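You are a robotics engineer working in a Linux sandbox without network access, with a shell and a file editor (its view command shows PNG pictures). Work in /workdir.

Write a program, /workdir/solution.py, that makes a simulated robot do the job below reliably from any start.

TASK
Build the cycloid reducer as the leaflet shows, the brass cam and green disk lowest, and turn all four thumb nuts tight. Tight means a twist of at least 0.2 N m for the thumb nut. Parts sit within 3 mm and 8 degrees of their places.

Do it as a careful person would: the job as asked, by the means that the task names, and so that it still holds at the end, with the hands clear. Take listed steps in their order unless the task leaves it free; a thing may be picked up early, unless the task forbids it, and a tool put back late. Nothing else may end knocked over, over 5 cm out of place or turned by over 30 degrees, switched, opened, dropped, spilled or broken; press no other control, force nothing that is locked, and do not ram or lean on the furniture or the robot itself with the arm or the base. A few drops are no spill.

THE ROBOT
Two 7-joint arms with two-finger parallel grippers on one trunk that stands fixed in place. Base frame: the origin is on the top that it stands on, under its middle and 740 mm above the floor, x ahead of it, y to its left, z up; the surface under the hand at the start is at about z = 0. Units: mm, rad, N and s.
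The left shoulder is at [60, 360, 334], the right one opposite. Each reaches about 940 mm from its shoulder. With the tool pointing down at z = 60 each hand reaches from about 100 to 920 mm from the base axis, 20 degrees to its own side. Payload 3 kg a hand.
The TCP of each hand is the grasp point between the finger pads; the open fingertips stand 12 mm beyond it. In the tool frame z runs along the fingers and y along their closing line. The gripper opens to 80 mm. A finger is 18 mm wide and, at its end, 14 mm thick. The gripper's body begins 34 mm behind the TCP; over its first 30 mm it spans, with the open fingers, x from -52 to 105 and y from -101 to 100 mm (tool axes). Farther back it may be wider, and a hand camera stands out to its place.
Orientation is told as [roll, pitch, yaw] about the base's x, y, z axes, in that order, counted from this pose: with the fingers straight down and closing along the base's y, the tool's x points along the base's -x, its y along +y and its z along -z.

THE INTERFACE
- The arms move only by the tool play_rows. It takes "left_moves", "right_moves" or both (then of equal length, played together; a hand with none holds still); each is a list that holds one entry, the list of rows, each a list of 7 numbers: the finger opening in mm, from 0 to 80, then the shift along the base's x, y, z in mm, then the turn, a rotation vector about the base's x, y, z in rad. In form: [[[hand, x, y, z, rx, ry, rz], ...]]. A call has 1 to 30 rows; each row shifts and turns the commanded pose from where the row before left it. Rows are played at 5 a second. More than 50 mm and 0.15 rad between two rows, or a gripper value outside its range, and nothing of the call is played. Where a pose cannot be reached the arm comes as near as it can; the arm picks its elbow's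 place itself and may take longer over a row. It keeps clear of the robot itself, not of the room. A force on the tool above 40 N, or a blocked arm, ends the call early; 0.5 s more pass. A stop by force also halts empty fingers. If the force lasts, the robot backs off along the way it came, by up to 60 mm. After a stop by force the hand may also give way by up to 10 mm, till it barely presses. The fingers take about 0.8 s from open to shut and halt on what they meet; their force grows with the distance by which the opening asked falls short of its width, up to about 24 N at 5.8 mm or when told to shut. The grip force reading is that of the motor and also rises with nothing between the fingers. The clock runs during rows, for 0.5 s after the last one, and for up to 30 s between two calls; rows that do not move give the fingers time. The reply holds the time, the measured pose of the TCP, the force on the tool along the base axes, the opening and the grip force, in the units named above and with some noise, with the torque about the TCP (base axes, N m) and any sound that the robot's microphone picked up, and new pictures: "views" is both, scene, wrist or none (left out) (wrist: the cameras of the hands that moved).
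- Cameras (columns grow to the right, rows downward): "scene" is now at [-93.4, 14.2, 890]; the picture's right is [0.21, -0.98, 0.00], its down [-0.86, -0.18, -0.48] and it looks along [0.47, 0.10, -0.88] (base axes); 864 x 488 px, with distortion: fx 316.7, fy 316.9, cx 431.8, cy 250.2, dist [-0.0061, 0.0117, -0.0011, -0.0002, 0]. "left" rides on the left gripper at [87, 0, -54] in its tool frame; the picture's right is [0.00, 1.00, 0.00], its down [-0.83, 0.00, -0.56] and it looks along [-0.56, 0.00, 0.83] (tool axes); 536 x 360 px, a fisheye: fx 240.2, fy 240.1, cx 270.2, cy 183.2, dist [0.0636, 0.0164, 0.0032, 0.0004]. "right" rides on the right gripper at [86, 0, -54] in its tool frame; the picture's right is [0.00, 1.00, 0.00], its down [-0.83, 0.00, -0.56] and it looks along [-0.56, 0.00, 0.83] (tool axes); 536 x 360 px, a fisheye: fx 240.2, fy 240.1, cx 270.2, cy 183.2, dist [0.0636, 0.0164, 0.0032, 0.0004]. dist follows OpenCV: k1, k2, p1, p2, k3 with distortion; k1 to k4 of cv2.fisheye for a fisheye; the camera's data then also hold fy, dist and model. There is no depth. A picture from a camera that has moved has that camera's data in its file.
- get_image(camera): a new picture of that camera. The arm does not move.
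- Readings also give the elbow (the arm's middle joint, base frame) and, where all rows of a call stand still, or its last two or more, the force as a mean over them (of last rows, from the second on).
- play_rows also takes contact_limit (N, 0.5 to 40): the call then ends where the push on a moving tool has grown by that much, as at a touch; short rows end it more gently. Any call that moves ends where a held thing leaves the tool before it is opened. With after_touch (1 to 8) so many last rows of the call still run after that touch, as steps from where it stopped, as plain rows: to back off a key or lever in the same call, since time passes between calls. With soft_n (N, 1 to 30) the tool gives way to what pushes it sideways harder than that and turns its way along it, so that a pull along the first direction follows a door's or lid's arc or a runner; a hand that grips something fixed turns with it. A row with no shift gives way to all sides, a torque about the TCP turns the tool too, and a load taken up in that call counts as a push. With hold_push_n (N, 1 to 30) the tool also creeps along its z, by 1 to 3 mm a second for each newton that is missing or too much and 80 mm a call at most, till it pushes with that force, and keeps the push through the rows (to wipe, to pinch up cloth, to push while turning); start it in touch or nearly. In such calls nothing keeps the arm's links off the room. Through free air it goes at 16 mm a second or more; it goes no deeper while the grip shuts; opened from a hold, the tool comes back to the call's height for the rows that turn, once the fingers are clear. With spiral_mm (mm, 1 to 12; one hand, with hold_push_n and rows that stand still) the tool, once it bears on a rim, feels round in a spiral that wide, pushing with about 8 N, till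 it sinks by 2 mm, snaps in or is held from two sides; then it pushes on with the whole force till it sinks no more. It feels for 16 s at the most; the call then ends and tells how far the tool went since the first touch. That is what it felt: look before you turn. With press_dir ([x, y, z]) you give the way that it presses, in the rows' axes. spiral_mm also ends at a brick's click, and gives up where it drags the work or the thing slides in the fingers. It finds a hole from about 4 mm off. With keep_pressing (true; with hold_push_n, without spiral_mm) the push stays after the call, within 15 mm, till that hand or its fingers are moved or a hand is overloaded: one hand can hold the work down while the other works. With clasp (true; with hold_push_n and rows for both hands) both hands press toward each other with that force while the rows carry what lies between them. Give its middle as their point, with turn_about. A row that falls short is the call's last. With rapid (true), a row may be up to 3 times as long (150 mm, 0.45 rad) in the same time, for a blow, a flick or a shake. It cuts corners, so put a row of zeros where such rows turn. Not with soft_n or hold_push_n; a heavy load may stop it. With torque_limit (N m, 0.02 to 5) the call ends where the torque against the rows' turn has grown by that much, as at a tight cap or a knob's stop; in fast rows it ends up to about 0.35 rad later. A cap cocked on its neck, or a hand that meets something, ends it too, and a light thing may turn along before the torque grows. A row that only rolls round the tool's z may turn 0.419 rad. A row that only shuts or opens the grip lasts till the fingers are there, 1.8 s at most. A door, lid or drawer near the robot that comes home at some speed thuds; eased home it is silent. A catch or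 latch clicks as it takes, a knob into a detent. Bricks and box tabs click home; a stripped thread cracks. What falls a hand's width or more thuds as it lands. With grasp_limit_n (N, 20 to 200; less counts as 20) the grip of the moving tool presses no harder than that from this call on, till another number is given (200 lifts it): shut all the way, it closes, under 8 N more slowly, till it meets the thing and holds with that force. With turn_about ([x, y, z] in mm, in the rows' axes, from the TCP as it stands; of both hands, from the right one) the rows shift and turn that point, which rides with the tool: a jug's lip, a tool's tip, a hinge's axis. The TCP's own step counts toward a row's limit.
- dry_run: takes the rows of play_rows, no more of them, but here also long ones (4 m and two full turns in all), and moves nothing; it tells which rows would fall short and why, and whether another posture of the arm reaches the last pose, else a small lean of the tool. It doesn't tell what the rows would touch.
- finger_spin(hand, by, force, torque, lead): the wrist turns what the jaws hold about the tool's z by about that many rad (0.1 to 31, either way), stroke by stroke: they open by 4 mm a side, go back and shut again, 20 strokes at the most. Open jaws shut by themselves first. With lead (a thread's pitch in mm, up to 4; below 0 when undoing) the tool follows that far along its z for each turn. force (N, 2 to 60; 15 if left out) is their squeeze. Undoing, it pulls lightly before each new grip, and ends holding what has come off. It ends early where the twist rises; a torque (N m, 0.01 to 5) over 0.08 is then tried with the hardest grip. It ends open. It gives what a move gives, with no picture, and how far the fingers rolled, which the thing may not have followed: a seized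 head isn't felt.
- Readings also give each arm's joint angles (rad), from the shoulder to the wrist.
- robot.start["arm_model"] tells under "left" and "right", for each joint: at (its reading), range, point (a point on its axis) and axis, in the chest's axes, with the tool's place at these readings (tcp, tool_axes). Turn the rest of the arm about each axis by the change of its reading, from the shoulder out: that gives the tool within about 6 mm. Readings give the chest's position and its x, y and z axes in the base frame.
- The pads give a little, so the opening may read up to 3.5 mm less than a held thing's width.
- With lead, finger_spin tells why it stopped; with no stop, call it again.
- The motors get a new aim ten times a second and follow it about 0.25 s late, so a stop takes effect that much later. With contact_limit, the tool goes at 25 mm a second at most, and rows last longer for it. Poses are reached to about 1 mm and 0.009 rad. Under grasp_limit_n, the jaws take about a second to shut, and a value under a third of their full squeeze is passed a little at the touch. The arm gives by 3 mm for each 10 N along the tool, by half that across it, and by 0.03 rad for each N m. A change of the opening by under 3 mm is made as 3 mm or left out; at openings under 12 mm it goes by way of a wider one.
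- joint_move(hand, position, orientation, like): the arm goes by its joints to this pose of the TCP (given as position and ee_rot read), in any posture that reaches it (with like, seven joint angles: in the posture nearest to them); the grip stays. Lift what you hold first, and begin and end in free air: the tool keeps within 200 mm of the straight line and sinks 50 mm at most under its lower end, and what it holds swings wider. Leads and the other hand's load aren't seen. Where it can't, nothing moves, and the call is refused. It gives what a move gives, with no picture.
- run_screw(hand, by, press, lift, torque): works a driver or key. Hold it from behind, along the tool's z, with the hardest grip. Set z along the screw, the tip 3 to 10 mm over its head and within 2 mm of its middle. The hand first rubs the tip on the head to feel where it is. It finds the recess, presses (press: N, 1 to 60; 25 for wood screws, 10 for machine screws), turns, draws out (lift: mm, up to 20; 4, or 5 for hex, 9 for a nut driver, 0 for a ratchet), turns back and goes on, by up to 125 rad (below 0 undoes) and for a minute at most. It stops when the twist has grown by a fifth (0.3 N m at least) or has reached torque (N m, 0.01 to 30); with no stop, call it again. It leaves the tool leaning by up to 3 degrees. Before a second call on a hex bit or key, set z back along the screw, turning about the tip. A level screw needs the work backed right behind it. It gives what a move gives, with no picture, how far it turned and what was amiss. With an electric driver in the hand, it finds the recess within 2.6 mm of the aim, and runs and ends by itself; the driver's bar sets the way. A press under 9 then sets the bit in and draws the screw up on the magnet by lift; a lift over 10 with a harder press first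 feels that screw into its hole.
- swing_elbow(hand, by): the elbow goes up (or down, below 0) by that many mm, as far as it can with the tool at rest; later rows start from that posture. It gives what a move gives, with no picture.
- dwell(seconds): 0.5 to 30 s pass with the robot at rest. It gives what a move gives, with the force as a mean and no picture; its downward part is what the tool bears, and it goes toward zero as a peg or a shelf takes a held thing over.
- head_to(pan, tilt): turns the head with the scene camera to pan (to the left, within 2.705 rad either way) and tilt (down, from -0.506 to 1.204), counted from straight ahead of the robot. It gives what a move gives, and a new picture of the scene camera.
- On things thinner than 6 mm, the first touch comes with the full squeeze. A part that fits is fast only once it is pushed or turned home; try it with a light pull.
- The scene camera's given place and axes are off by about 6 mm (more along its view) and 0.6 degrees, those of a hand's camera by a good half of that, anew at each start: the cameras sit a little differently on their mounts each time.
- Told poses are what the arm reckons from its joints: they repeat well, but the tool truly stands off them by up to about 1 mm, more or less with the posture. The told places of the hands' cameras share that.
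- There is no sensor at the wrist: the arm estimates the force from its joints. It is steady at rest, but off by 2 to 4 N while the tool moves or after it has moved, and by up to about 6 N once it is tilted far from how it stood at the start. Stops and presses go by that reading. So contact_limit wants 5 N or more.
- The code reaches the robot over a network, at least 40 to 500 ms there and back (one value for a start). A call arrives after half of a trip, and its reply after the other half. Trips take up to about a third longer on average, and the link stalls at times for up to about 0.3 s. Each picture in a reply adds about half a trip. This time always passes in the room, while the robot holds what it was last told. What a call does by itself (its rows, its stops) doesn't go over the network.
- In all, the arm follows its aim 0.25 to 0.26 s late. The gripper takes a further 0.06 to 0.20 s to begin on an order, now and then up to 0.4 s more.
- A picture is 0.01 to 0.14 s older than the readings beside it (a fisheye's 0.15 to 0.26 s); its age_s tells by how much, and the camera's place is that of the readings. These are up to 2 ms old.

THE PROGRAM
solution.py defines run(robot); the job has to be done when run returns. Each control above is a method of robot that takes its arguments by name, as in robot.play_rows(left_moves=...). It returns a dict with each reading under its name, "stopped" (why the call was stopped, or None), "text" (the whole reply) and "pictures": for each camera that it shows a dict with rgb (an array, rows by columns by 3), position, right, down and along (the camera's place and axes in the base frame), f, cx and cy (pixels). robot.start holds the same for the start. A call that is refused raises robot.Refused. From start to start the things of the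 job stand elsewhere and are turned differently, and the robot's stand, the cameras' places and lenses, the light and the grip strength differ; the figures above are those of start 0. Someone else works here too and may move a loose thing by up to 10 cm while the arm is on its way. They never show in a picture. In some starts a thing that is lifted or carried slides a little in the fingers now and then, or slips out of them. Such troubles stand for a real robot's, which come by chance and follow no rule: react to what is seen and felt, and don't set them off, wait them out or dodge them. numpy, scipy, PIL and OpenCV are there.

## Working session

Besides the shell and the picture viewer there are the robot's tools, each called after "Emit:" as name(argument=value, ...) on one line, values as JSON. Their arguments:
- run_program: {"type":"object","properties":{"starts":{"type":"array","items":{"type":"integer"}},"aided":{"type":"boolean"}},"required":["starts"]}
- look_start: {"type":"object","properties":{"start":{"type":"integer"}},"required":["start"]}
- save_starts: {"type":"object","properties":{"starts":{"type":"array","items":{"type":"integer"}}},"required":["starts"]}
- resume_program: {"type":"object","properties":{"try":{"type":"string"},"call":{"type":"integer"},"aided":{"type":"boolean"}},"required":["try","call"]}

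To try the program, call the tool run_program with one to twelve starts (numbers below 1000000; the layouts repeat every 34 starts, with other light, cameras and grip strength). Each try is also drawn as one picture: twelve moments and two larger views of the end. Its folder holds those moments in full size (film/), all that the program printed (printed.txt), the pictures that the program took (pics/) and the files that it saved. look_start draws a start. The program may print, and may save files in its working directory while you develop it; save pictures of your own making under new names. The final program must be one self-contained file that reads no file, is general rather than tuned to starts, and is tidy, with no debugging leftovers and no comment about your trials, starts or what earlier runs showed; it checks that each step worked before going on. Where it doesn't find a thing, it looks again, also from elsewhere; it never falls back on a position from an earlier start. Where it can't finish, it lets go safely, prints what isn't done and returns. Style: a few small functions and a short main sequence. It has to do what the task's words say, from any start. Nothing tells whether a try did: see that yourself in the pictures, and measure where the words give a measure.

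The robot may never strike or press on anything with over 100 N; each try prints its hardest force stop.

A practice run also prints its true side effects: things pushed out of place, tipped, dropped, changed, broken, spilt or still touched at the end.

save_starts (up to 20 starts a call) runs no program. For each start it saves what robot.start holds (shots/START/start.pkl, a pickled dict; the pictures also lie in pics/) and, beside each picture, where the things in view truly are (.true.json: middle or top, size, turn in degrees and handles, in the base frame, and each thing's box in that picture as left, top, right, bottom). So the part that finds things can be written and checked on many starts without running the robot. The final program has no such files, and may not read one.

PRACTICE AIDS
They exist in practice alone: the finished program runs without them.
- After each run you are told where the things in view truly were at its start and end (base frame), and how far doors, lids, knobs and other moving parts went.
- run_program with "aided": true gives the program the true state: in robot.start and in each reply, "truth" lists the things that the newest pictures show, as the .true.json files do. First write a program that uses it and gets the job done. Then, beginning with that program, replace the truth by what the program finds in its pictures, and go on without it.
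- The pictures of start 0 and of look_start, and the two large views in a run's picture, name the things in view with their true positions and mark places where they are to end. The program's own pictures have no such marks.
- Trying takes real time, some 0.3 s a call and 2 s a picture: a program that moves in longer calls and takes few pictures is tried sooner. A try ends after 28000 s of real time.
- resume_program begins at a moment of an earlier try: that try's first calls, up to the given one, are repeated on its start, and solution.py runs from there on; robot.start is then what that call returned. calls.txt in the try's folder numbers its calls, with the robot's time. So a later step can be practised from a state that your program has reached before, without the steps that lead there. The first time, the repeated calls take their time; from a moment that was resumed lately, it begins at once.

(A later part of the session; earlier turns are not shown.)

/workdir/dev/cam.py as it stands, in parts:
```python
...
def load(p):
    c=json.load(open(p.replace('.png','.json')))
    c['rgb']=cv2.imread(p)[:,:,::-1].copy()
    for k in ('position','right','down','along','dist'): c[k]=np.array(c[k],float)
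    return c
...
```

```bash
cd /workdir/dev; cat p3_hand.py p4_plan.py
```

```text
# ---------------------------------------------------------------- moving

def rows_along(poses, width, pace=40.0, turn=0.14):
    """Rows that lead through the poses, each at most pace mm and turn rad long."""
    rows = []
    for A, B in zip(poses, poses[1:]):
        step = step_between(A, B)
        count = int(max(1, np.ceil(norm(step[:3]) / pace), np.ceil(norm(step[3:]) / turn)))
        rows += [[float(width), *(step / count).tolist()]] * count
    return rows


class Hand:
    """One arm with its gripper and camera."""

    def __init__(self, robot, side):
        self.robot, self.side, self.reading, self.aim = robot, side, robot.start, 80.0
        model = robot.start["arm_model"][side]
        tool = pose(*np.add(model["tcp"], robot.start["chest position"]))
        tool[:3, :3] = np.transpose(model["tool_axes"])
        self.told_mount = inv(tool) @ camera_pose(robot.start["pictures"][side])
        self.mount, self.goal = self.told_mount.copy(), self.tool
        self.shoulder, self.easy_twist = np.array(model["point"][0][:2]), np.mean(model["range"][6])

    @property
    def tool(self):
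        return pose(*self.read("position"), *self.read("ee_rot")[::-1]) @ DOWN

    @property
    def width(self):
        return self.read("gripper_width")

    def read(self, name):
        return self.reading[f"{self.side}_{name}"]

    def play(self, rows, **options):
        """Plays the rows; tells why they were stopped, if they were."""
        for first in range(0, len(rows), 30):
            self.reading = self.robot.play_rows(**{f"{self.side}_moves": [rows[first:first + 30]]}, **options)
            if self.reading["stopped"]:
                return self.reading["stopped"]
        return None

    def rest(self, count):
        return [[float(self.aim), 0, 0, 0, 0, 0, 0]] * count

    def move(self, *poses, pace=40.0, rest=1, **options):
        """Moves through the poses and keeps track of the commanded pose; tells why it was stopped, if it was."""
        start = self.goal
        stopped = self.play(rows_along([start, *poses], self.aim, pace) + self.rest(rest), **options)
        if stopped and "row's line" in stopped:
            start = [start, *poses][-2]
            line = step_between(start, poses[-1])[:3]
            self.goal = pose(*(line * (line @ step_between(poses[-1], self.tool)[:3]) / (line @ line))) @ poses[-1]
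        elif stopped or norm(step_between(poses[-1], self.tool)[:3]) > 8:
            self.goal = self.tool
        else:
            self.goal = poses[-1]
        return stopped

    def grip(self, width):
        self.aim = float(np.clip(width, 0, 80))
        self.play(self.rest(4))

    def look(self):
        self.play(self.rest(2), views="wrist")
        return View(self.reading["pictures"][self.side], self)


def viewpoint(hand, target, distance, yaw, pitch=0.0):
    """The tool pose from which the hand's camera looks at the target point."""
    turned = pose(yaw=yaw, pitch=pitch) @ DOWN
    return pose(*(target - apply(turned @ hand.mount, np.array([0, 0, distance])))) @ turned


FREE = (5, 5, 5, 0.03, 0.03, 0.05)


def calibrate(hand, views, base):
    """Finds how the camera truly sits on the hand from its pads and views of the base; gives the base's pose."""
    shifts = [pose(*shift) for shift in grid(*[np.linspace(-10, 10, 17)] * 3)]
    support = sum(edge_support(v, *pad_edges(v.width), v.tool @ shifts, 1.5) for v in views[:2])
    hand.mount = inv(shifts[int(np.argmax(support))]) @ hand.mount
    sightings = []
    for view in views:
        base = best_pose(SHAPES["base"], nearby(base, 12, 2, 0.09, 0.03), [view], blur=2)
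        found, match = fit(SHAPES["base"], base, [view], FREE, reaches=(7, 6, 5, 4, 3, 2, 1.5, 1.5))
        if match > 0.6:
            sightings.append((view.tool, inv(view.pose) @ found))
    if len(sightings) < 2:
        raise Failed("the base is not seen clearly")
    for reach in (5, 3, 2, 2):
        terms = [edge_terms(v, *pad_edges(v.width), v.tool, reach) for v in views]
        stiffness = np.mean([t[0] for t in terms], 0) + 0.01 * np.eye(6)
        by_pads = np.linalg.solve(stiffness, np.mean([t[1] for t in terms], 0))

        def errors(x):
            mount, level = inv(motion(x[:6])) @ hand.mount, base @ pose(*x[6:])
            steps = [step_of(inv(level) @ tool @ mount @ seen) for tool, seen in sightings]
            return np.r_[np.ravel(steps / np.array([0.4, 0.4, 0.4, 0.0015, 0.0015, 0.001])),
                         np.linalg.cholesky(stiffness).T @ (x[:6] - by_pads)]

        x = least_squares(errors, np.zeros(10), loss="soft_l1", x_scale="jac").x
        hand.mount, base = inv(motion(x[:6])) @ hand.mount, base @ pose(*x[6:])
    print('  he',step_of(inv(hand.told_mount)@hand.mount)*(1,1,1,100,100,100),hand.mount[:3,3].round(2),step_of(base)*(1,1,1,1000,1000,1000),np.abs(errors(0*x)).max(),np.mean([t[2] for t in terms]))
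    return base


# ---------------------------------------------------------------- keeping clear

BASE_ROOM = Shape(110, pi, (slab(63, 85), 0, 6), (slab(69.3, 69.3, 12), 0, 70), *SHAPES["base"].layers)


def robot_points(hands):
    """Points on the mast and on the feet of the arms."""
    mast = Shape(95, 0, (disc(46), 0, 46), (slab(81, 26, 5, -9), 0, 102), (slab(45, 30, 5, -15), 0, 400))
    foot = Shape(160, 0, (slab(95, 98, 20, -60), 0, 20), (disc(75), 0, 400))
    return np.vstack([mast.surface] + [foot.surface + (*hand.shoulder, 0) for hand in hands])


def clearance(tool, width, points, load=None):
    """The least distance of the hand, with the box of its load, from the points and (but for the fingers) the table."""
    boxes = hand_boxes(width) if load is None else np.vstack([hand_boxes(width), [load]])
    lowest = (boxes[4:] * tool[2, :3]).min(1).sum(1).min() + tool[2, 3]
    local = apply(inv(tool), points[norm(points - tool[:3, 3], axis=1) < 320])
    local = local[(abs(local[:, :2]) < 135).all(1)][:, None]
    beyond = np.maximum(boxes[:, 0] - local, local - boxes[:, 1])
    return (norm(np.maximum(beyond, 0), axis=2) + np.minimum(beyond.max(2), 0)).min(initial=min(lowest, 20))


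def polar(hand, tool):
    """A tool pose as radius, bearing and height about the arm's foot, the wrist's twist and the lean."""
    x, y = tool[:2, 3] - hand.shoulder
    facing = pose(yaw=-np.arctan2(y, x)) @ tool @ DOWN
    axis = np.cross((0, 0, 1), facing[:3, 2])
    lean = axis / np.sinc(np.arccos(min(facing[2, 2], 1)) / pi)
    twist = wrap(yaw_of(inv(motion(np.r_[0, 0, 0, lean])) @ facing) - hand.easy_twist)
    return np.r_[np.hypot(x, y), np.arctan2(y, x), tool[2, 3], twist, lean[:2]]


def from_polar(hand, radius, bearing, z, twist, lean_x=0.0, lean_y=0.0):
    return (pose(*hand.shoulder, yaw=bearing) @ motion(np.array([radius, 0, z, lean_x, lean_y, 0]))
            @ pose(yaw=twist + hand.easy_twist) @ DOWN)


def arm_line(hand, tool):
    """Points along the arm from the top of the hand to the elbow, and how far the wrist is from the shoulder."""
    shoulder, top = np.r_[hand.shoulder, 334], apply(tool, np.array([0, 0, -207]))
    inward = np.r_[hand.shoulder - top[:2], 0]
    wrist = top + 88 * unit(inward - (inward @ tool[:3, 2]) * tool[:3, 2])
    stretch, ahead = norm(wrist - shoulder), unit(wrist - shoulder)
    along = np.clip((327 ** 2 - 393 ** 2 + stretch ** 2) / (2 * stretch), -327, 327)
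    elbow = shoulder + along * ahead + np.sqrt(327 ** 2 - along ** 2) * unit((0, 0, 1) - ahead[2] * ahead)
    return np.vstack([top, np.linspace(wrist, elbow, 6)]), stretch


def strain(hand, tool, width, points):
    """How awkward a pose is for the hand: infinite where it has no room or the arm can't take it."""
    (arm, stretch), twist = arm_line(hand, tool), abs(polar(hand, tool)[3])
    if not 235 < stretch < 705 or twist > 2.6:
        return np.inf
    room = min(clearance(tool, width, points), cdist(arm, points[points[:, 2] > 50]).min() - 70)
    return max(0, 7 - room) + max(0, 300 - stretch, stretch - 620) / 20 + twist / 2 if room > 1.0 else np.inf


def route(hand, start, goal, points, load=None):
    """Poses that lead up, round the arm's foot as low as the points allow, and down to the goal."""
    ends = polar(hand, start), polar(hand, goal)
    for height in (150, 190, 240, 300, 360):
        tops = [np.r_[max(p[0], 335 - 260 * sin(max(p[5], 0))), p[1], max(p[2], height), p[3:]] for p in ends]
        count = int(np.max(abs(tops[1] - tops[0]) / (45, 45 / max(p[0] for p in ends), 45, 0.13, 0.13, 0.13))) + 2
        way = [from_polar(hand, *p) for p in np.linspace(*tops, count)]
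        if all(clearance(T, 80, points, load) > 12 for T in way[1:-1]):
            break
    return way + [goal]


def reachable(hand, poses):
    """Asks the robot whether the arm could follow these poses."""
    poses = [hand.goal, *poses[::-1][::1 + len(poses) // 28][::-1]]
    rows = [[hand.aim, *step_between(A, B).tolist()] for A, B in zip(poses, poses[1:])]
    return "fall short" not in hand.robot.dry_run(**{f"{hand.side}_moves": [rows]})["text"]


# ---------------------------------------------------------------- choosing a grasp

Grip = namedtuple("Grip", "sites depth width opening")  # sites: where the jaws close, in the part's frame


def round_grip(kind, depth, width):
    period = SHAPES[kind].period
    return Grip([pose(yaw=yaw) for yaw in np.arange(0, period or 0.1, 0.2)], depth, width, width + 13)


def wall_grip(lobe):
    """One finger in a disk's bore, the other on a lobe of its rim."""
    return Grip([pose(yaw=lobe) @ pose(30.6, yaw=yaw) for yaw in (pi / 2, -pi / 2)], 4, 36.8, 46)


GRIPS = {
    "roller": round_grip("roller", 14, 18), "lying roller": Grip([pose(3), pose(3, yaw=pi)], 16.5, 18, 31),
    "brass cam": round_grip("brass cam", 6.5, 30), "steel cam": round_grip("steel cam", 6.5, 30),
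    "green disk": wall_grip(LOBE / 2), "yellow disk": wall_grip(0),
    "flange": round_grip("flange", 18, 40), "bearing": round_grip("bearing", 9, 52),
    "cover": Grip([pose(51), pose(51, yaw=pi)], 6.5, 17, 26), "nut": round_grip("nut", 9.5, 26),
}


def hold(kind, site, pitch):
    """The part's pose in the tool frame when the hand takes it at the site, leaning by pitch about its closing line."""
    turned, depth = pose(pitch=pitch) @ DOWN, GRIPS[kind].depth
    pad = apply(turned, grid(np.linspace(-9, 9, 19), [0], np.linspace(-5, 12, 18)))
    lowest = pad[:, 2].min()
    middle = pad[pad[:, 2] < lowest + depth, 0].mean()
    return inv(site @ pose(-middle, 0, SHAPES[kind].height - depth - lowest) @ turned)
```

```bash
cd /workdir/dev; cat x4.py x5.py; cat off.py
```

```text
np.set_printoptions(precision=2,suppress=True,linewidth=170)
S6=(1,1,1,57.3,57.3,57.3)
def st(h,msg=''):
    print('   ',msg,'pos',h.read('position'),'rot',h.read('ee_rot'),'F',h.read('contact_force'),'w',h.width,(h.reading['stopped'] or '')[18:90])
def P(x,y,yaw=0): return pose(x,y,0,np.radians(yaw))
TRUTH=[('roller',474,-75,0),('roller',381,250,0),('roller',483,-258,0),('roller',174,-188,0),('roller',186,186,0),('roller',138,151,0),('roller',202,67,0),('roller',514,67,0),
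('brass cam',202,590,43),('green disk',354,548,-170),('steel cam',478,193,58),('yellow disk',247,388,-9),('flange',418,49,168),('bearing',91,-165,-36),('cover',419,356,-168),('nut',262,-329,-37),('nut',190,-259,0),('nut',49,62,0),('nut',404,-70,0)]
class W: pass
def setup(robot):
    W.hands=[Hand(robot,'left'),Hand(robot,'right')]
    W.loose=[(k,P(x,y,a)) for k,x,y,a in TRUTH]; W.built=[]
    u,v=grid(np.linspace(0,1,60),np.linspace(0,1,40)).T
    W.fixed=np.vstack([np.c_[533+22*u+162*v,268-418*u,257*v],robot_points(W.hands),apply(pose(310,150),BASE_ROOM.surface)])
    return W.hands
def points(skip=None):
    return np.vstack([W.fixed]+[apply(T,SHAPES[k].surface) for k,T in W.loose if T is not skip]+[apply(pose(310,150)@T,SHAPES[k].surface) for k,T in W.built])
def travel(h,T,load=None):
    r=h.move(*route(h,h.goal,T,points(),load),pace=49); e=step_between(T,h.tool)
    if r or norm(e[:3])>3: print('TRAVEL',e,r,h.reading['text'][-500:])
    else: h.goal=pose(*(0.25*e[:3]))@h.goal
def park(h):
    T=pose(540,h.shoulder[1],430)@DOWN
    if apart(T,h.goal)>5: travel(h,T)
def use(h):
    for o in W.hands:
        if o is not h: park(o)
def calib():
    for h,yaws in zip(W.hands,((0,-.8,-1.6,-2.4),(0,.8,1.6,2.4))):
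        use(h); views=[]
        for yaw,pitch in zip(yaws,(.15,0,.1,0)):
            travel(h,viewpoint(h,np.array([310,150,85.]),165,yaw,pitch)); views.append(h.look())
        h.base=calibrate(h,views,pose(313,147,0,0.02))
def dump():
    open('state.txt','w').write('STATE '+repr(dict(base=[h.base.tolist() for h in W.hands],mount=[h.mount.tolist() for h in W.hands],loose=[(k,T.tolist()) for k,T in W.loose],built=[(k,T.tolist()) for k,T in W.built])))
def plans(kind,T,goals,pitches,release):
    pts=points(T); g=GRIPS[kind]; out=[]
    for h in W.hands:
        for site in g.sites:
            for pitch in pitches:
                held=hold(kind,site,pitch)
                picks=[(strain(h,E@inv(held),g.opening,pts),E) for E in SHAPES[kind].equivalents(T)]
                picks=[p for p in picks if p[0]<np.inf]
                if not picks: continue
                c,goal=min(((strain(h,h.base@Q@inv(held),release,pts),Q) for Q in goals),key=lambda t:t[0])
                if c<np.inf: out+=[(a+c+6*abs(pitch),h,E,held,goal,pitch) for a,E in picks]
    return sorted(out,key=lambda t:t[0])
def choose(kind,T,goals,pitches,release):
    for n,(c,h,E,held,goal,pitch) in enumerate(plans(kind,T,goals,pitches,release)):
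        G=E@inv(held); use(h)
        if reachable(h,route(h,h.goal,raised(G,110),points())+[G]):
            print(kind,h.side,step_of(T)*S6,'plan',n,'cost',round(c,1),'pitch',pitch); return h,E,held,goal
    print(kind,'NO PLAN'); return None
def pick(h,kind,T,held):
    sh=SHAPES[kind]; g=GRIPS[kind]; h.aim=g.opening; T0=T
    LEVEL=(5,5,.05,.001,.001,.1 if sh.period and kind!='flange' else .001)
    travel(h,raised(T@inv(held),110)); v1=h.look()
    T=best_pose(sh,nearby(T,4,1,0.15 if sh.period and kind!='flange' else 0,0.05),[v1]); T,q=fit(sh,T,[v1],LEVEL)
    h.move(raised(T@inv(held),40)); v2=h.look()
    T,q=fit(sh,T,[v1,v2],LEVEL); q2=fit(sh,T,[v2],np.full(6,1e-4),reaches=(2,))[1]; print('    found',round(q,2),round(q2,2),step_of(inv(T0)@T)*S6)
    if q2<.4: raise Failed('moved')
    h.move(T@inv(held),pace=12,contact_limit=10); st(h,'down')
    v3=h.look()
    T3,q=fit(sh,T,[v1,v2,v3],LEVEL); print('    3 views',round(q,2),step_of(inv(T)@T3)*S6)
    got=inv(h.tool)@T3
    h.grip(0); st(h,'shut')
    h.move(raised(h.goal,30),pace=12); st(h,'lifted'); v=h.look()
    T4,q=fit(sh,v.tool@got,[v],(1,1,.5,.02,.02,.03)); print('    in hand',round(q,2),'vs plan',step_of(inv(v.tool@held)@T4)*S6,'vs seen',step_of(inv(v.tool@got)@T4)*S6)
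    h.move(raised(h.goal,80))
    W.loose=[(k,X) for k,X in W.loose if apart(X,T0)>1]
    return inv(v.tool)@T4
def load_box(kind,held):
    p=apply(held,SHAPES[kind].surface); return np.array([p.min(0),p.max(0)])
def things(h): return [(SHAPES[k],h.base@p) for k,p in W.built]
def hover(h,kind,held,goal,height):
    sh=SHAPES[kind]
    travel(h,raised(h.base@goal,height+12)@inv(held),load_box(kind,held)); v=h.look()
    T,q=fit(sh,v.tool@held,[v],(1,1,.5,.02,.02,.03)); print('    in hand',round(q,2),step_of(inv(v.tool@held)@T)*S6)
    B,q=fit(SHAPES['base'],h.base,[v],(2,2,2,.002,.002,.01),[(sh,T)]+things(h)); print('    base',round(q,2),step_of(inv(h.base)@B)*S6)
    held=inv(v.tool)@T
    h.move(raised(B@goal,height)@inv(held),pace=6); print('    err',step_between(raised(B@goal,height),h.tool@held)*S6)
    return B,held
def spiral(h,held,goal,push=10,width=2):
    t=h.reading['t']; c=h.tool
    r=h.play(h.rest(2),hold_push_n=push,spiral_mm=width,press_dir=[0,0,-1]); h.goal=h.tool; st(h,'spiral'); print('    short',step_between(goal,h.tool@held)*S6,'moved',step_between(c,h.tool)[:3],round(h.reading['t']-t,1),'s')
def leave(h,kind,width,B,goal):
    h.grip(width); st(h,'open'); h.move(raised(h.goal,45),pace=15); v=h.look()
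    T,q=fit(SHAPES[kind],B@goal,[v],(1,1,2,.02,.02,.05),things(h)+[(SHAPES['base'],B)]); print('    SEATED',round(q,2),step_of(inv(B@goal)@T)*S6)
    W.built.append((kind,goal)); return v
def rollers():
    pins=list(range(8))
    for k,T in [p for p in W.loose if p[0]=='roller']:
        goals=[pose(yaw=k*pi/4)@pose(56,0,78,j*pi/4) for k in pins for j in range(8)]
        h,E,held,goal=choose('roller',T,goals,(0,.25,-.25,.5,-.45),25)
        pins.remove(round(np.arctan2(goal[1,3],goal[0,3])/(pi/4))%8)
        held=pick(h,'roller',E,held); B,held=hover(h,'roller',held,goal,25); spiral(h,held,B@goal); leave(h,'roller',25,B,goal)
def restore(robot):
    W.hands=[]
    for i,side in enumerate(('left','right')):
        h=Hand.__new__(Hand); h.robot,h.side,h.reading=robot,side,robot.start
        h.told_mount,h.mount,h.shoulder,h.easy_twist,h.base=np.array(S['told'][i]),np.array(S['mount'][i]),np.array(S['shoulder'][i]),S['easy'][i],np.array(S['base'][i])
        h.goal=h.tool; h.aim=max(0,min(80,h.width)); W.hands.append(h)
    W.loose=[(k,np.array(T)) for k,T in S['loose']]; W.built=[(k,np.array(T)) for k,T in S['built']]
    u,v=grid(np.linspace(0,1,60),np.linspace(0,1,40)).T
    W.fixed=np.vstack([np.c_[533+22*u+162*v,268-418*u,257*v],robot_points(W.hands),apply(pose(310,150),BASE_ROOM.surface)])
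    return W.hands
def truth(h,name):
    for t in h.reading.get('truth',[]):
        if name in t['name']: print('    TRUTH',t['name'],t['centre'],t['yaw'],t['tilt'],t.get('foot_top_z'))
def first(kind): return [T for k,T in W.loose if k==kind][0]
def seat(kind,psi):
    phi=psi+pi
    return {'brass cam':pose(0,0,78,phi)@pose(3),'steel cam':pose(0,0,87,psi)@pose(3),
      'green disk':pose(3*cos(phi),3*sin(phi),78,-phi/7),'yellow disk':pose(3*cos(psi),3*sin(psi),87,-phi/7),
      'flange':pose(0,0,80,-phi/7),'bearing':pose(0,0,102),'cover':pose(0,0,102.8)}[kind]
def lower(h,held,goal,push=10,wide=2):
    r=h.move(goal@inv(held),pace=4,contact_limit=8); st(h,'lowered'); short=step_between(goal,h.tool@held); print('    short',short*S6)
    if short[2]>2.5: h.look(); spiral(h,held,goal,push,wide)
def mount(kind,psi,above,release,lift=0,push=10,wide=2,goal=None):
    goals=SHAPES[kind].equivalents(raised(seat(kind,psi) if goal is None else goal,lift))
    h,E,held,goal=choose(kind,first(kind),goals,(0,) if 'disk' in kind or kind in ('nut','cover') else (0,.25,-.25,.5,.7),release); goal=raised(goal,-lift)
    held=pick(h,kind,E,held); B,held=hover(h,kind,held,goal,above); h.look(); lower(h,held,raised(B@goal,lift),push,wide); h.look(); leave(h,kind,release,B,goal); truth(h,kind.split()[-1])
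    return h
def nut(k,T):
    goals=[pose(yaw=pi/4+k*pi/2)@pose(80.6,0,110.8,j*pi/8) for j in range(16)]
    h,E,held,goal=choose('nut',T,goals,(0,),36)
    held=pick(h,'nut',E,held); B,held=hover(h,'nut',held,goal,17); h.look()
    h.move(raised(B@goal,6)@inv(held),pace=4,contact_limit=8); st(h,'lowered'); print('    short',step_between(B@goal,h.tool@held)*S6); h.look()
    for i in range(6):
        t=h.reading['t']
        h.reading=h.robot.finger_spin(hand=h.side,by=31,force=15,torque=0.3,lead=1.0); h.goal=h.tool; h.aim=h.width
        print('    spin',round(h.reading['t']-t,1),h.reading['text'].split('left_position')[0][:500],h.reading['text'].split('head pan')[-1][20:400],[k for k in h.reading if not k.startswith(('left','right'))]); st(h,'spun'); print('    short',step_between(B@goal,h.tool@held)*S6)
        h.look(); truth(h,'nut')
        if (h.tool@held)[2,3]<112: break
    leave(h,'nut',40,B,goal); truth(h,'nut')
    return h
# offline helpers: exec the library, rebuild Views from saved runs
import pickle,sys,glob,json,time
exec(''.join(open(f).read() for f in sorted(glob.glob('/workdir/dev/p[0-9]_*.py'))))
np.set_printoptions(precision=2,suppress=True,linewidth=170)
def loadpic(p):
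    c=json.load(open(p.replace('.png','.json'))); c['rgb']=cv2.imread(p)[:,:,::-1].copy(); return c
class FakeRobot:
    def __init__(s,n): s.start=pickle.load(open(f'/workdir/shots/{n}/start.pkl','rb'))
def mkview(p,h,w=80):
    h.reading=dict(h.reading); h.reading[h.side+'_gripper_width']=w; return View(loadpic(p),h)
def overlay(v,items,k=3,box=None,gain=1.3,others=()):
    im=cv2.resize(np.clip(v.rgb*gain,0,255).astype('uint8'),None,fx=k,fy=k,interpolation=cv2.INTER_CUBIC)
    for shape,T in items:
        P,_=v.edges(shape,T,others)
        for u in v.project(apply(T,P)): cv2.circle(im,tuple(np.round((u+.5)*k-.5).astype(int)),0 if k<4 else 1,(255,0,255),-1)
    if box: im=im[box[1]*k:box[3]*k,box[0]*k:box[2]*k]
    return np.ascontiguousarray(im[:,:,::-1])
def state(run):
    return eval([l for f in glob.glob(f'/workdir/runs/{run}*/**/*.txt',recursive=True) for l in open(f) if l.startswith('STATE')][-1][6:])
def strength(v,shape,T,others=()):
    P,t=v.edges(shape,T,others)
    uv,n=v.normals(P,t,T)
    c=norm(sample(v.tones,(uv+.6*n)[None])-sample(v.tones,(uv-.6*n)[None]),axis=-1)[0]
    return np.sqrt(c).mean()
def tune(make,x0,steps,cases,rounds=4):
    # cases: (view,T,spread,others); coordinate search on shape parameters, refitting poses
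    x=np.array(x0,float); steps=np.array(steps,float); Ts=[c[1] for c in cases]
    f=lambda x:np.mean([strength(c[0],sh,T,c[3]) for sh in [make(*map(float,x))] for c,T in zip(cases,Ts)])
    for r in range(rounds):
        Ts=[fit(make(*map(float,x)),T,[c[0]],c[2],c[3],reaches=(2,1.5,1.5))[0] for c,T in zip(cases,Ts)]
        for i in range(len(x)):
            ds=np.linspace(-2,2,7)*steps[i]; vals=[f(x+np.eye(len(x))[i]*d) for d in ds]
            x[i]+=ds[np.argmax(vals)]
        steps*=.6; print(x,round(max(vals),3))
    return x,Ts
def zoom(v,shape,T,half,k,others=(),dots=True,gain=1.3):
    u=v.project(apply(T,np.array([0,0,shape.height/2]))).astype(int); u=np.clip(u,half,np.array(v.rgb.shape[1::-1])-half)
    return overlay(v,[(shape,T)] if dots else [],k,(u[0]-half,u[1]-half,u[0]+half,u[1]+half),gain,others)
```

View /workdir/start0/pics/000_scene.png

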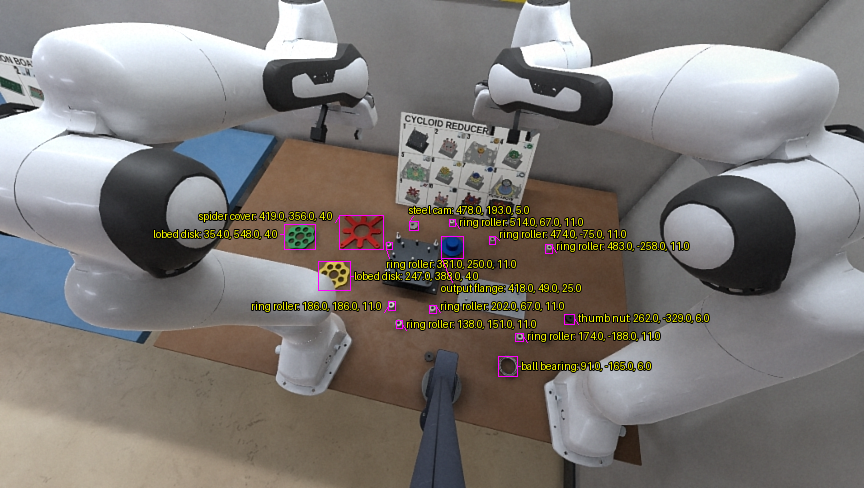

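```bash
cd /workdir; ls shots/0 shots/0/pics; cat shots/0/pics/*scene*.true.json | head -c 5000; echo; cat shots/0/pics/000_scene.json; python3 -c "
import pickle
s=pickle.load(open('shots/0/start.pkl','rb'))
print(s.keys()); print(s['text']); print(s['arm_model'])"
```

```text
shots/0:
pics
start.pkl

shots/0/pics:
000_left.json
000_left.png
000_left.true.json
000_right.json
000_right.png
000_right.true.json
000_scene.json
000_scene.png
000_scene.true.json
{"time_s": 0.0, "things": [{"name": "ring roller", "centre": [474.0, -75.0, 11.0], "size": [18.0, 18.0, 22.0], "yaw": -143.0, "tilt": 0, "foot_top_z": [0.0, 22.0], "box": [489, 236, 495, 244]}, {"name": "ring roller", "centre": [381.0, 250.0, 11.0], "size": [18.0, 18.0, 22.0], "yaw": 65.0, "tilt": 0, "foot_top_z": [0.0, 22.0], "box": [386, 242, 392, 249]}, {"name": "ring roller", "centre": [483.0, -258.0, 11.0], "size": [18.0, 18.0, 22.0], "yaw": 158.0, "tilt": 0, "foot_top_z": [0.0, 22.0], "box": [545, 244, 552, 253]}, {"name": "ring roller", "centre": [174.0, -188.0, 11.0], "size": [18.0, 18.0, 22.0], "yaw": 86.0, "tilt": 0, "foot_top_z": [0.0, 22.0], "box": [515, 333, 523, 341]}, {"name": "ring roller", "centre": [186.0, 186.0, 11.0], "size": [18.0, 18.0, 22.0], "yaw": -83.0, "tilt": 0, "foot_top_z": [0.0, 22.0], "box": [388, 301, 395, 310]}, {"name": "ring roller", "centre": [138.0, 151.0, 11.0], "size": [18.0, 18.0, 22.0], "yaw": 52.0, "tilt": 0, "foot_top_z": [0.0, 22.0], "box": [396, 320, 402, 328]}, {"name": "ring roller", "centre": [202.0, 67.0, 11.0], "size": [18.0, 18.0, 22.0], "yaw": -37.0, "tilt": 0, "foot_top_z": [0.0, 22.0], "box": [429, 305, 436, 313]}, {"name": "ring roller", "centre": [514.0, 67.0, 11.0], "size": [18.0, 18.0, 22.0], "yaw": 7.0, "tilt": 0, "foot_top_z": [0.0, 22.0], "box": [449, 219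, 455, 226]}, {"name": "brass cam", "centre": [202.0, 590.0, 5.0], "size": [30.0, 30.0, 9.0], "yaw": 43.0, "tilt": 0, "foot_top_z": [0.0, 9.0]}, {"name": "lobed disk", "centre": [354.0, 548.0, 4.0], "size": [95.0, 97.0, 9.0], "yaw": -170.0, "tilt": 0, "foot_top_z": [0.0, 9.0], "box": [284, 224, 315, 249]}, {"name": "steel cam", "centre": [478.0, 193.0, 5.0], "size": [30.0, 30.0, 9.0], "yaw": 58.0, "tilt": 0, "foot_top_z": [0.0, 9.0], "box": [409, 221, 418, 230]}, {"name": "lobed disk", "centre": [247.0, 388.0, 4.0], "size": [95.0, 97.0, 9.0], "yaw": -9.0, "tilt": 0, "foot_top_z": [0.0, 9.0], "box": [318, 261, 350, 290]}, {"name": "output flange", "centre": [418.0, 49.0, 25.0], "size": [74.0, 74.0, 50.0], "yaw": 168.0, "tilt": 0, "foot_top_z": [0.0, 50.0], "box": [441, 236, 463, 258]}, {"name": "ball bearing", "centre": [91.0, -165.0, 6.0], "size": [52.0, 52.0, 12.0], "yaw": -36.0, "tilt": 0, "foot_top_z": [0.0, 12.0], "box": [498, 356, 517, 376]}, {"name": "spider cover", "centre": [419.0, 356.0, 4.0], "size": [132.0, 132.0, 8.0], "yaw": -168.0, "tilt": 0, "foot_top_z": [0.0, 8.0], "box": [339, 215, 383, 249]}, {"name": "thumb nut", "centre": [262.0, -329.0, 6.0], "size": [26.0, 26.0, 12.0], "yaw": -37.0, "tilt": 0, "foot_top_z": [0.0, 12.0], "box": [564, 314, 574, 324]}]}
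{"position": [-93.4, 14.2, 890.0], "right": [0.2091, -0.9779, 0.0], "down": [-0.8568, -0.1832, -0.4819], "along": [0.4713, 0.1008, -0.8762], "f": 316.7, "cx": 431.8, "cy": 250.2, "fy": 316.9, "dist": [-0.0061, 0.0117, -0.0011, -0.0002, 0], "model": "radial", "age_s": 0.05}dict_keys(['stopped', 'text', 't', 'left_position', 'left_ee_rot', 'left_contact_force', 'left_moment', 'left_gripper_width', 'left_finger_force', 'left_joint angles', 'left_elbow', 'right_position', 'right_ee_rot', 'right_contact_force', 'right_moment', 'right_gripper_width', 'right_finger_force', 'right_joint angles', 'right_elbow', 'chest position', 'chest axes', 'head pan, tilt', 'pictures', 'arm_model'])
t: 0.0
left_position: [491.2, 370.9, 351.4]
left_ee_rot: [0.0, -0.002, 0.0]
left_contact_force: [0.0, 0.0, 0.0]
left_moment: [0.0, 0.0, 0.0]
left_gripper_width: 79.9
left_finger_force: 0.0
left_joint angles: [-0.026, -0.368, 0.002, 2.409, 0.0, 1.1, -0.024]
left_elbow: [22.8, 359.1, 659.0]
right_position: [575.0, -48.4, 356.3]
right_ee_rot: [0.0, 0.0, 0.0]
right_contact_force: [0.0, 0.0, 0.0]
right_moment: [0.0, 0.0, 0.0]
right_gripper_width: 79.9
right_finger_force: 0.1
right_joint angles: [0.461, 0.147, 0.087, 1.819, -0.014, 1.176, 0.553]
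right_elbow: [170.8, -296.9, 635.0]
chest position: [0.1, -0.1, 333.9]
chest axes: [[1.0, 0.0, 0.0], [0.0, 1.0, 0.0], [0.0, 0.0, 1.0]]
head pan, tilt: [0.211, 1.068]
{'left': {'at': [-0.02618, -0.36826, 0.00122, 2.40821, -0.00035, 1.10026, -0.02513], 'range': [[-2.86234, 2.86234], [-1.72788, 1.72788], [-2.86234, 2.86234], [0.10472, 3.03687], [-2.86234, 2.86234], [-0.57596, 3.12414], [-3.64774, 2.07694]], 'point': [[60.0, 360.0, 0.0], [60.0, 360.0, 0.0], [-53.7, 357.0, 294.9], [23.3, 358.9, 324.6], [402.9, 368.5, 224.5], [402.9, 368.5, 224.5], [491.0, 370.8, 117.6]], 'axis': [[0.0, 0.0, -1.0], [-0.0262, 0.9997, 0.0], [0.3598, 0.0094, -0.933], [-0.0251, 0.9997, 0.0004], [-0.8916, -0.0226, 0.4522], [-0.025, 0.9997, 0.0007], [-0.0012, -0.0007, 1.0]], 'slides': [False, False, False, False, False, False, False], 'tcp': [491.1, 370.9, 17.6], 'tool_axes': [[-1.0, 0.0002, -0.0012], [0.0002, 1.0, 0.0007], [0.0012, 0.0007, -1.0]]}, 'right': {'at': [0.46164, 0.14713, 0.08762, 1.81811, -0.01396, 1.17705, 0.55362], 'range': [[-2.86234, 2.86234], [-1.72788, 1.72788], [-2.86234, 2.86234], [0.10472, 3.03687], [-2.86234, 2.86234], [-0.57596, 3.12414], [-3.64774, 2.07694]], 'point': [[60.0, -360.0, 0.0], [60.0, -360.0, 0.0], [101.5, -339.4, 312.6], [171.1, -296.7, 300.6], [500.2, -94.6, 229.3], [500.2, -94.6, 229.3], [575.1, -48.4, 122.3]], 'axis': [[0.0, 0.0, 1.0], [-0.4454, 0.8953, 0.0], [0.1313, 0.0653, 0.9892], [-0.5211, 0.8534, 0.0128], [0.7855, 0.4854, -0.3838], [-0.5257, 0.8507, 0.0], [-0.0002, -0.0001, -1.0]], 'slides': [False, False, False, False, False, False, False], 'tcp': [575.0, -48.4, 22.3], 'tool_axes': [[-1.0, 0.0001, 0.0002], [0.0001, 1.0, -0.0001], [-0.0002, -0.0001, -1.0]]}}
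```

```bash
cd /workdir; python3 -c "
import cv2,numpy as np
for b,(a0,a1) in enumerate([(0,12),(12,24),(24,34)]):
    ims=[]
    for n in range(a0,a1):
        im=cv2.imread(f'shots/{n}/pics/000_scene.png')[60:470,130:760].copy()
        cv2.putText(im,str(n),(5,25),0,.9,(0,0,255),2); ims.append(im)
    while len(ims)%3: ims.append(0*ims[0])
    cv2.imwrite(f'pics/s{b}.png',np.vstack([np.hstack(ims[i:i+3]) for i in range(0,len(ims),3)]))
"
```

```text
(no output)
```

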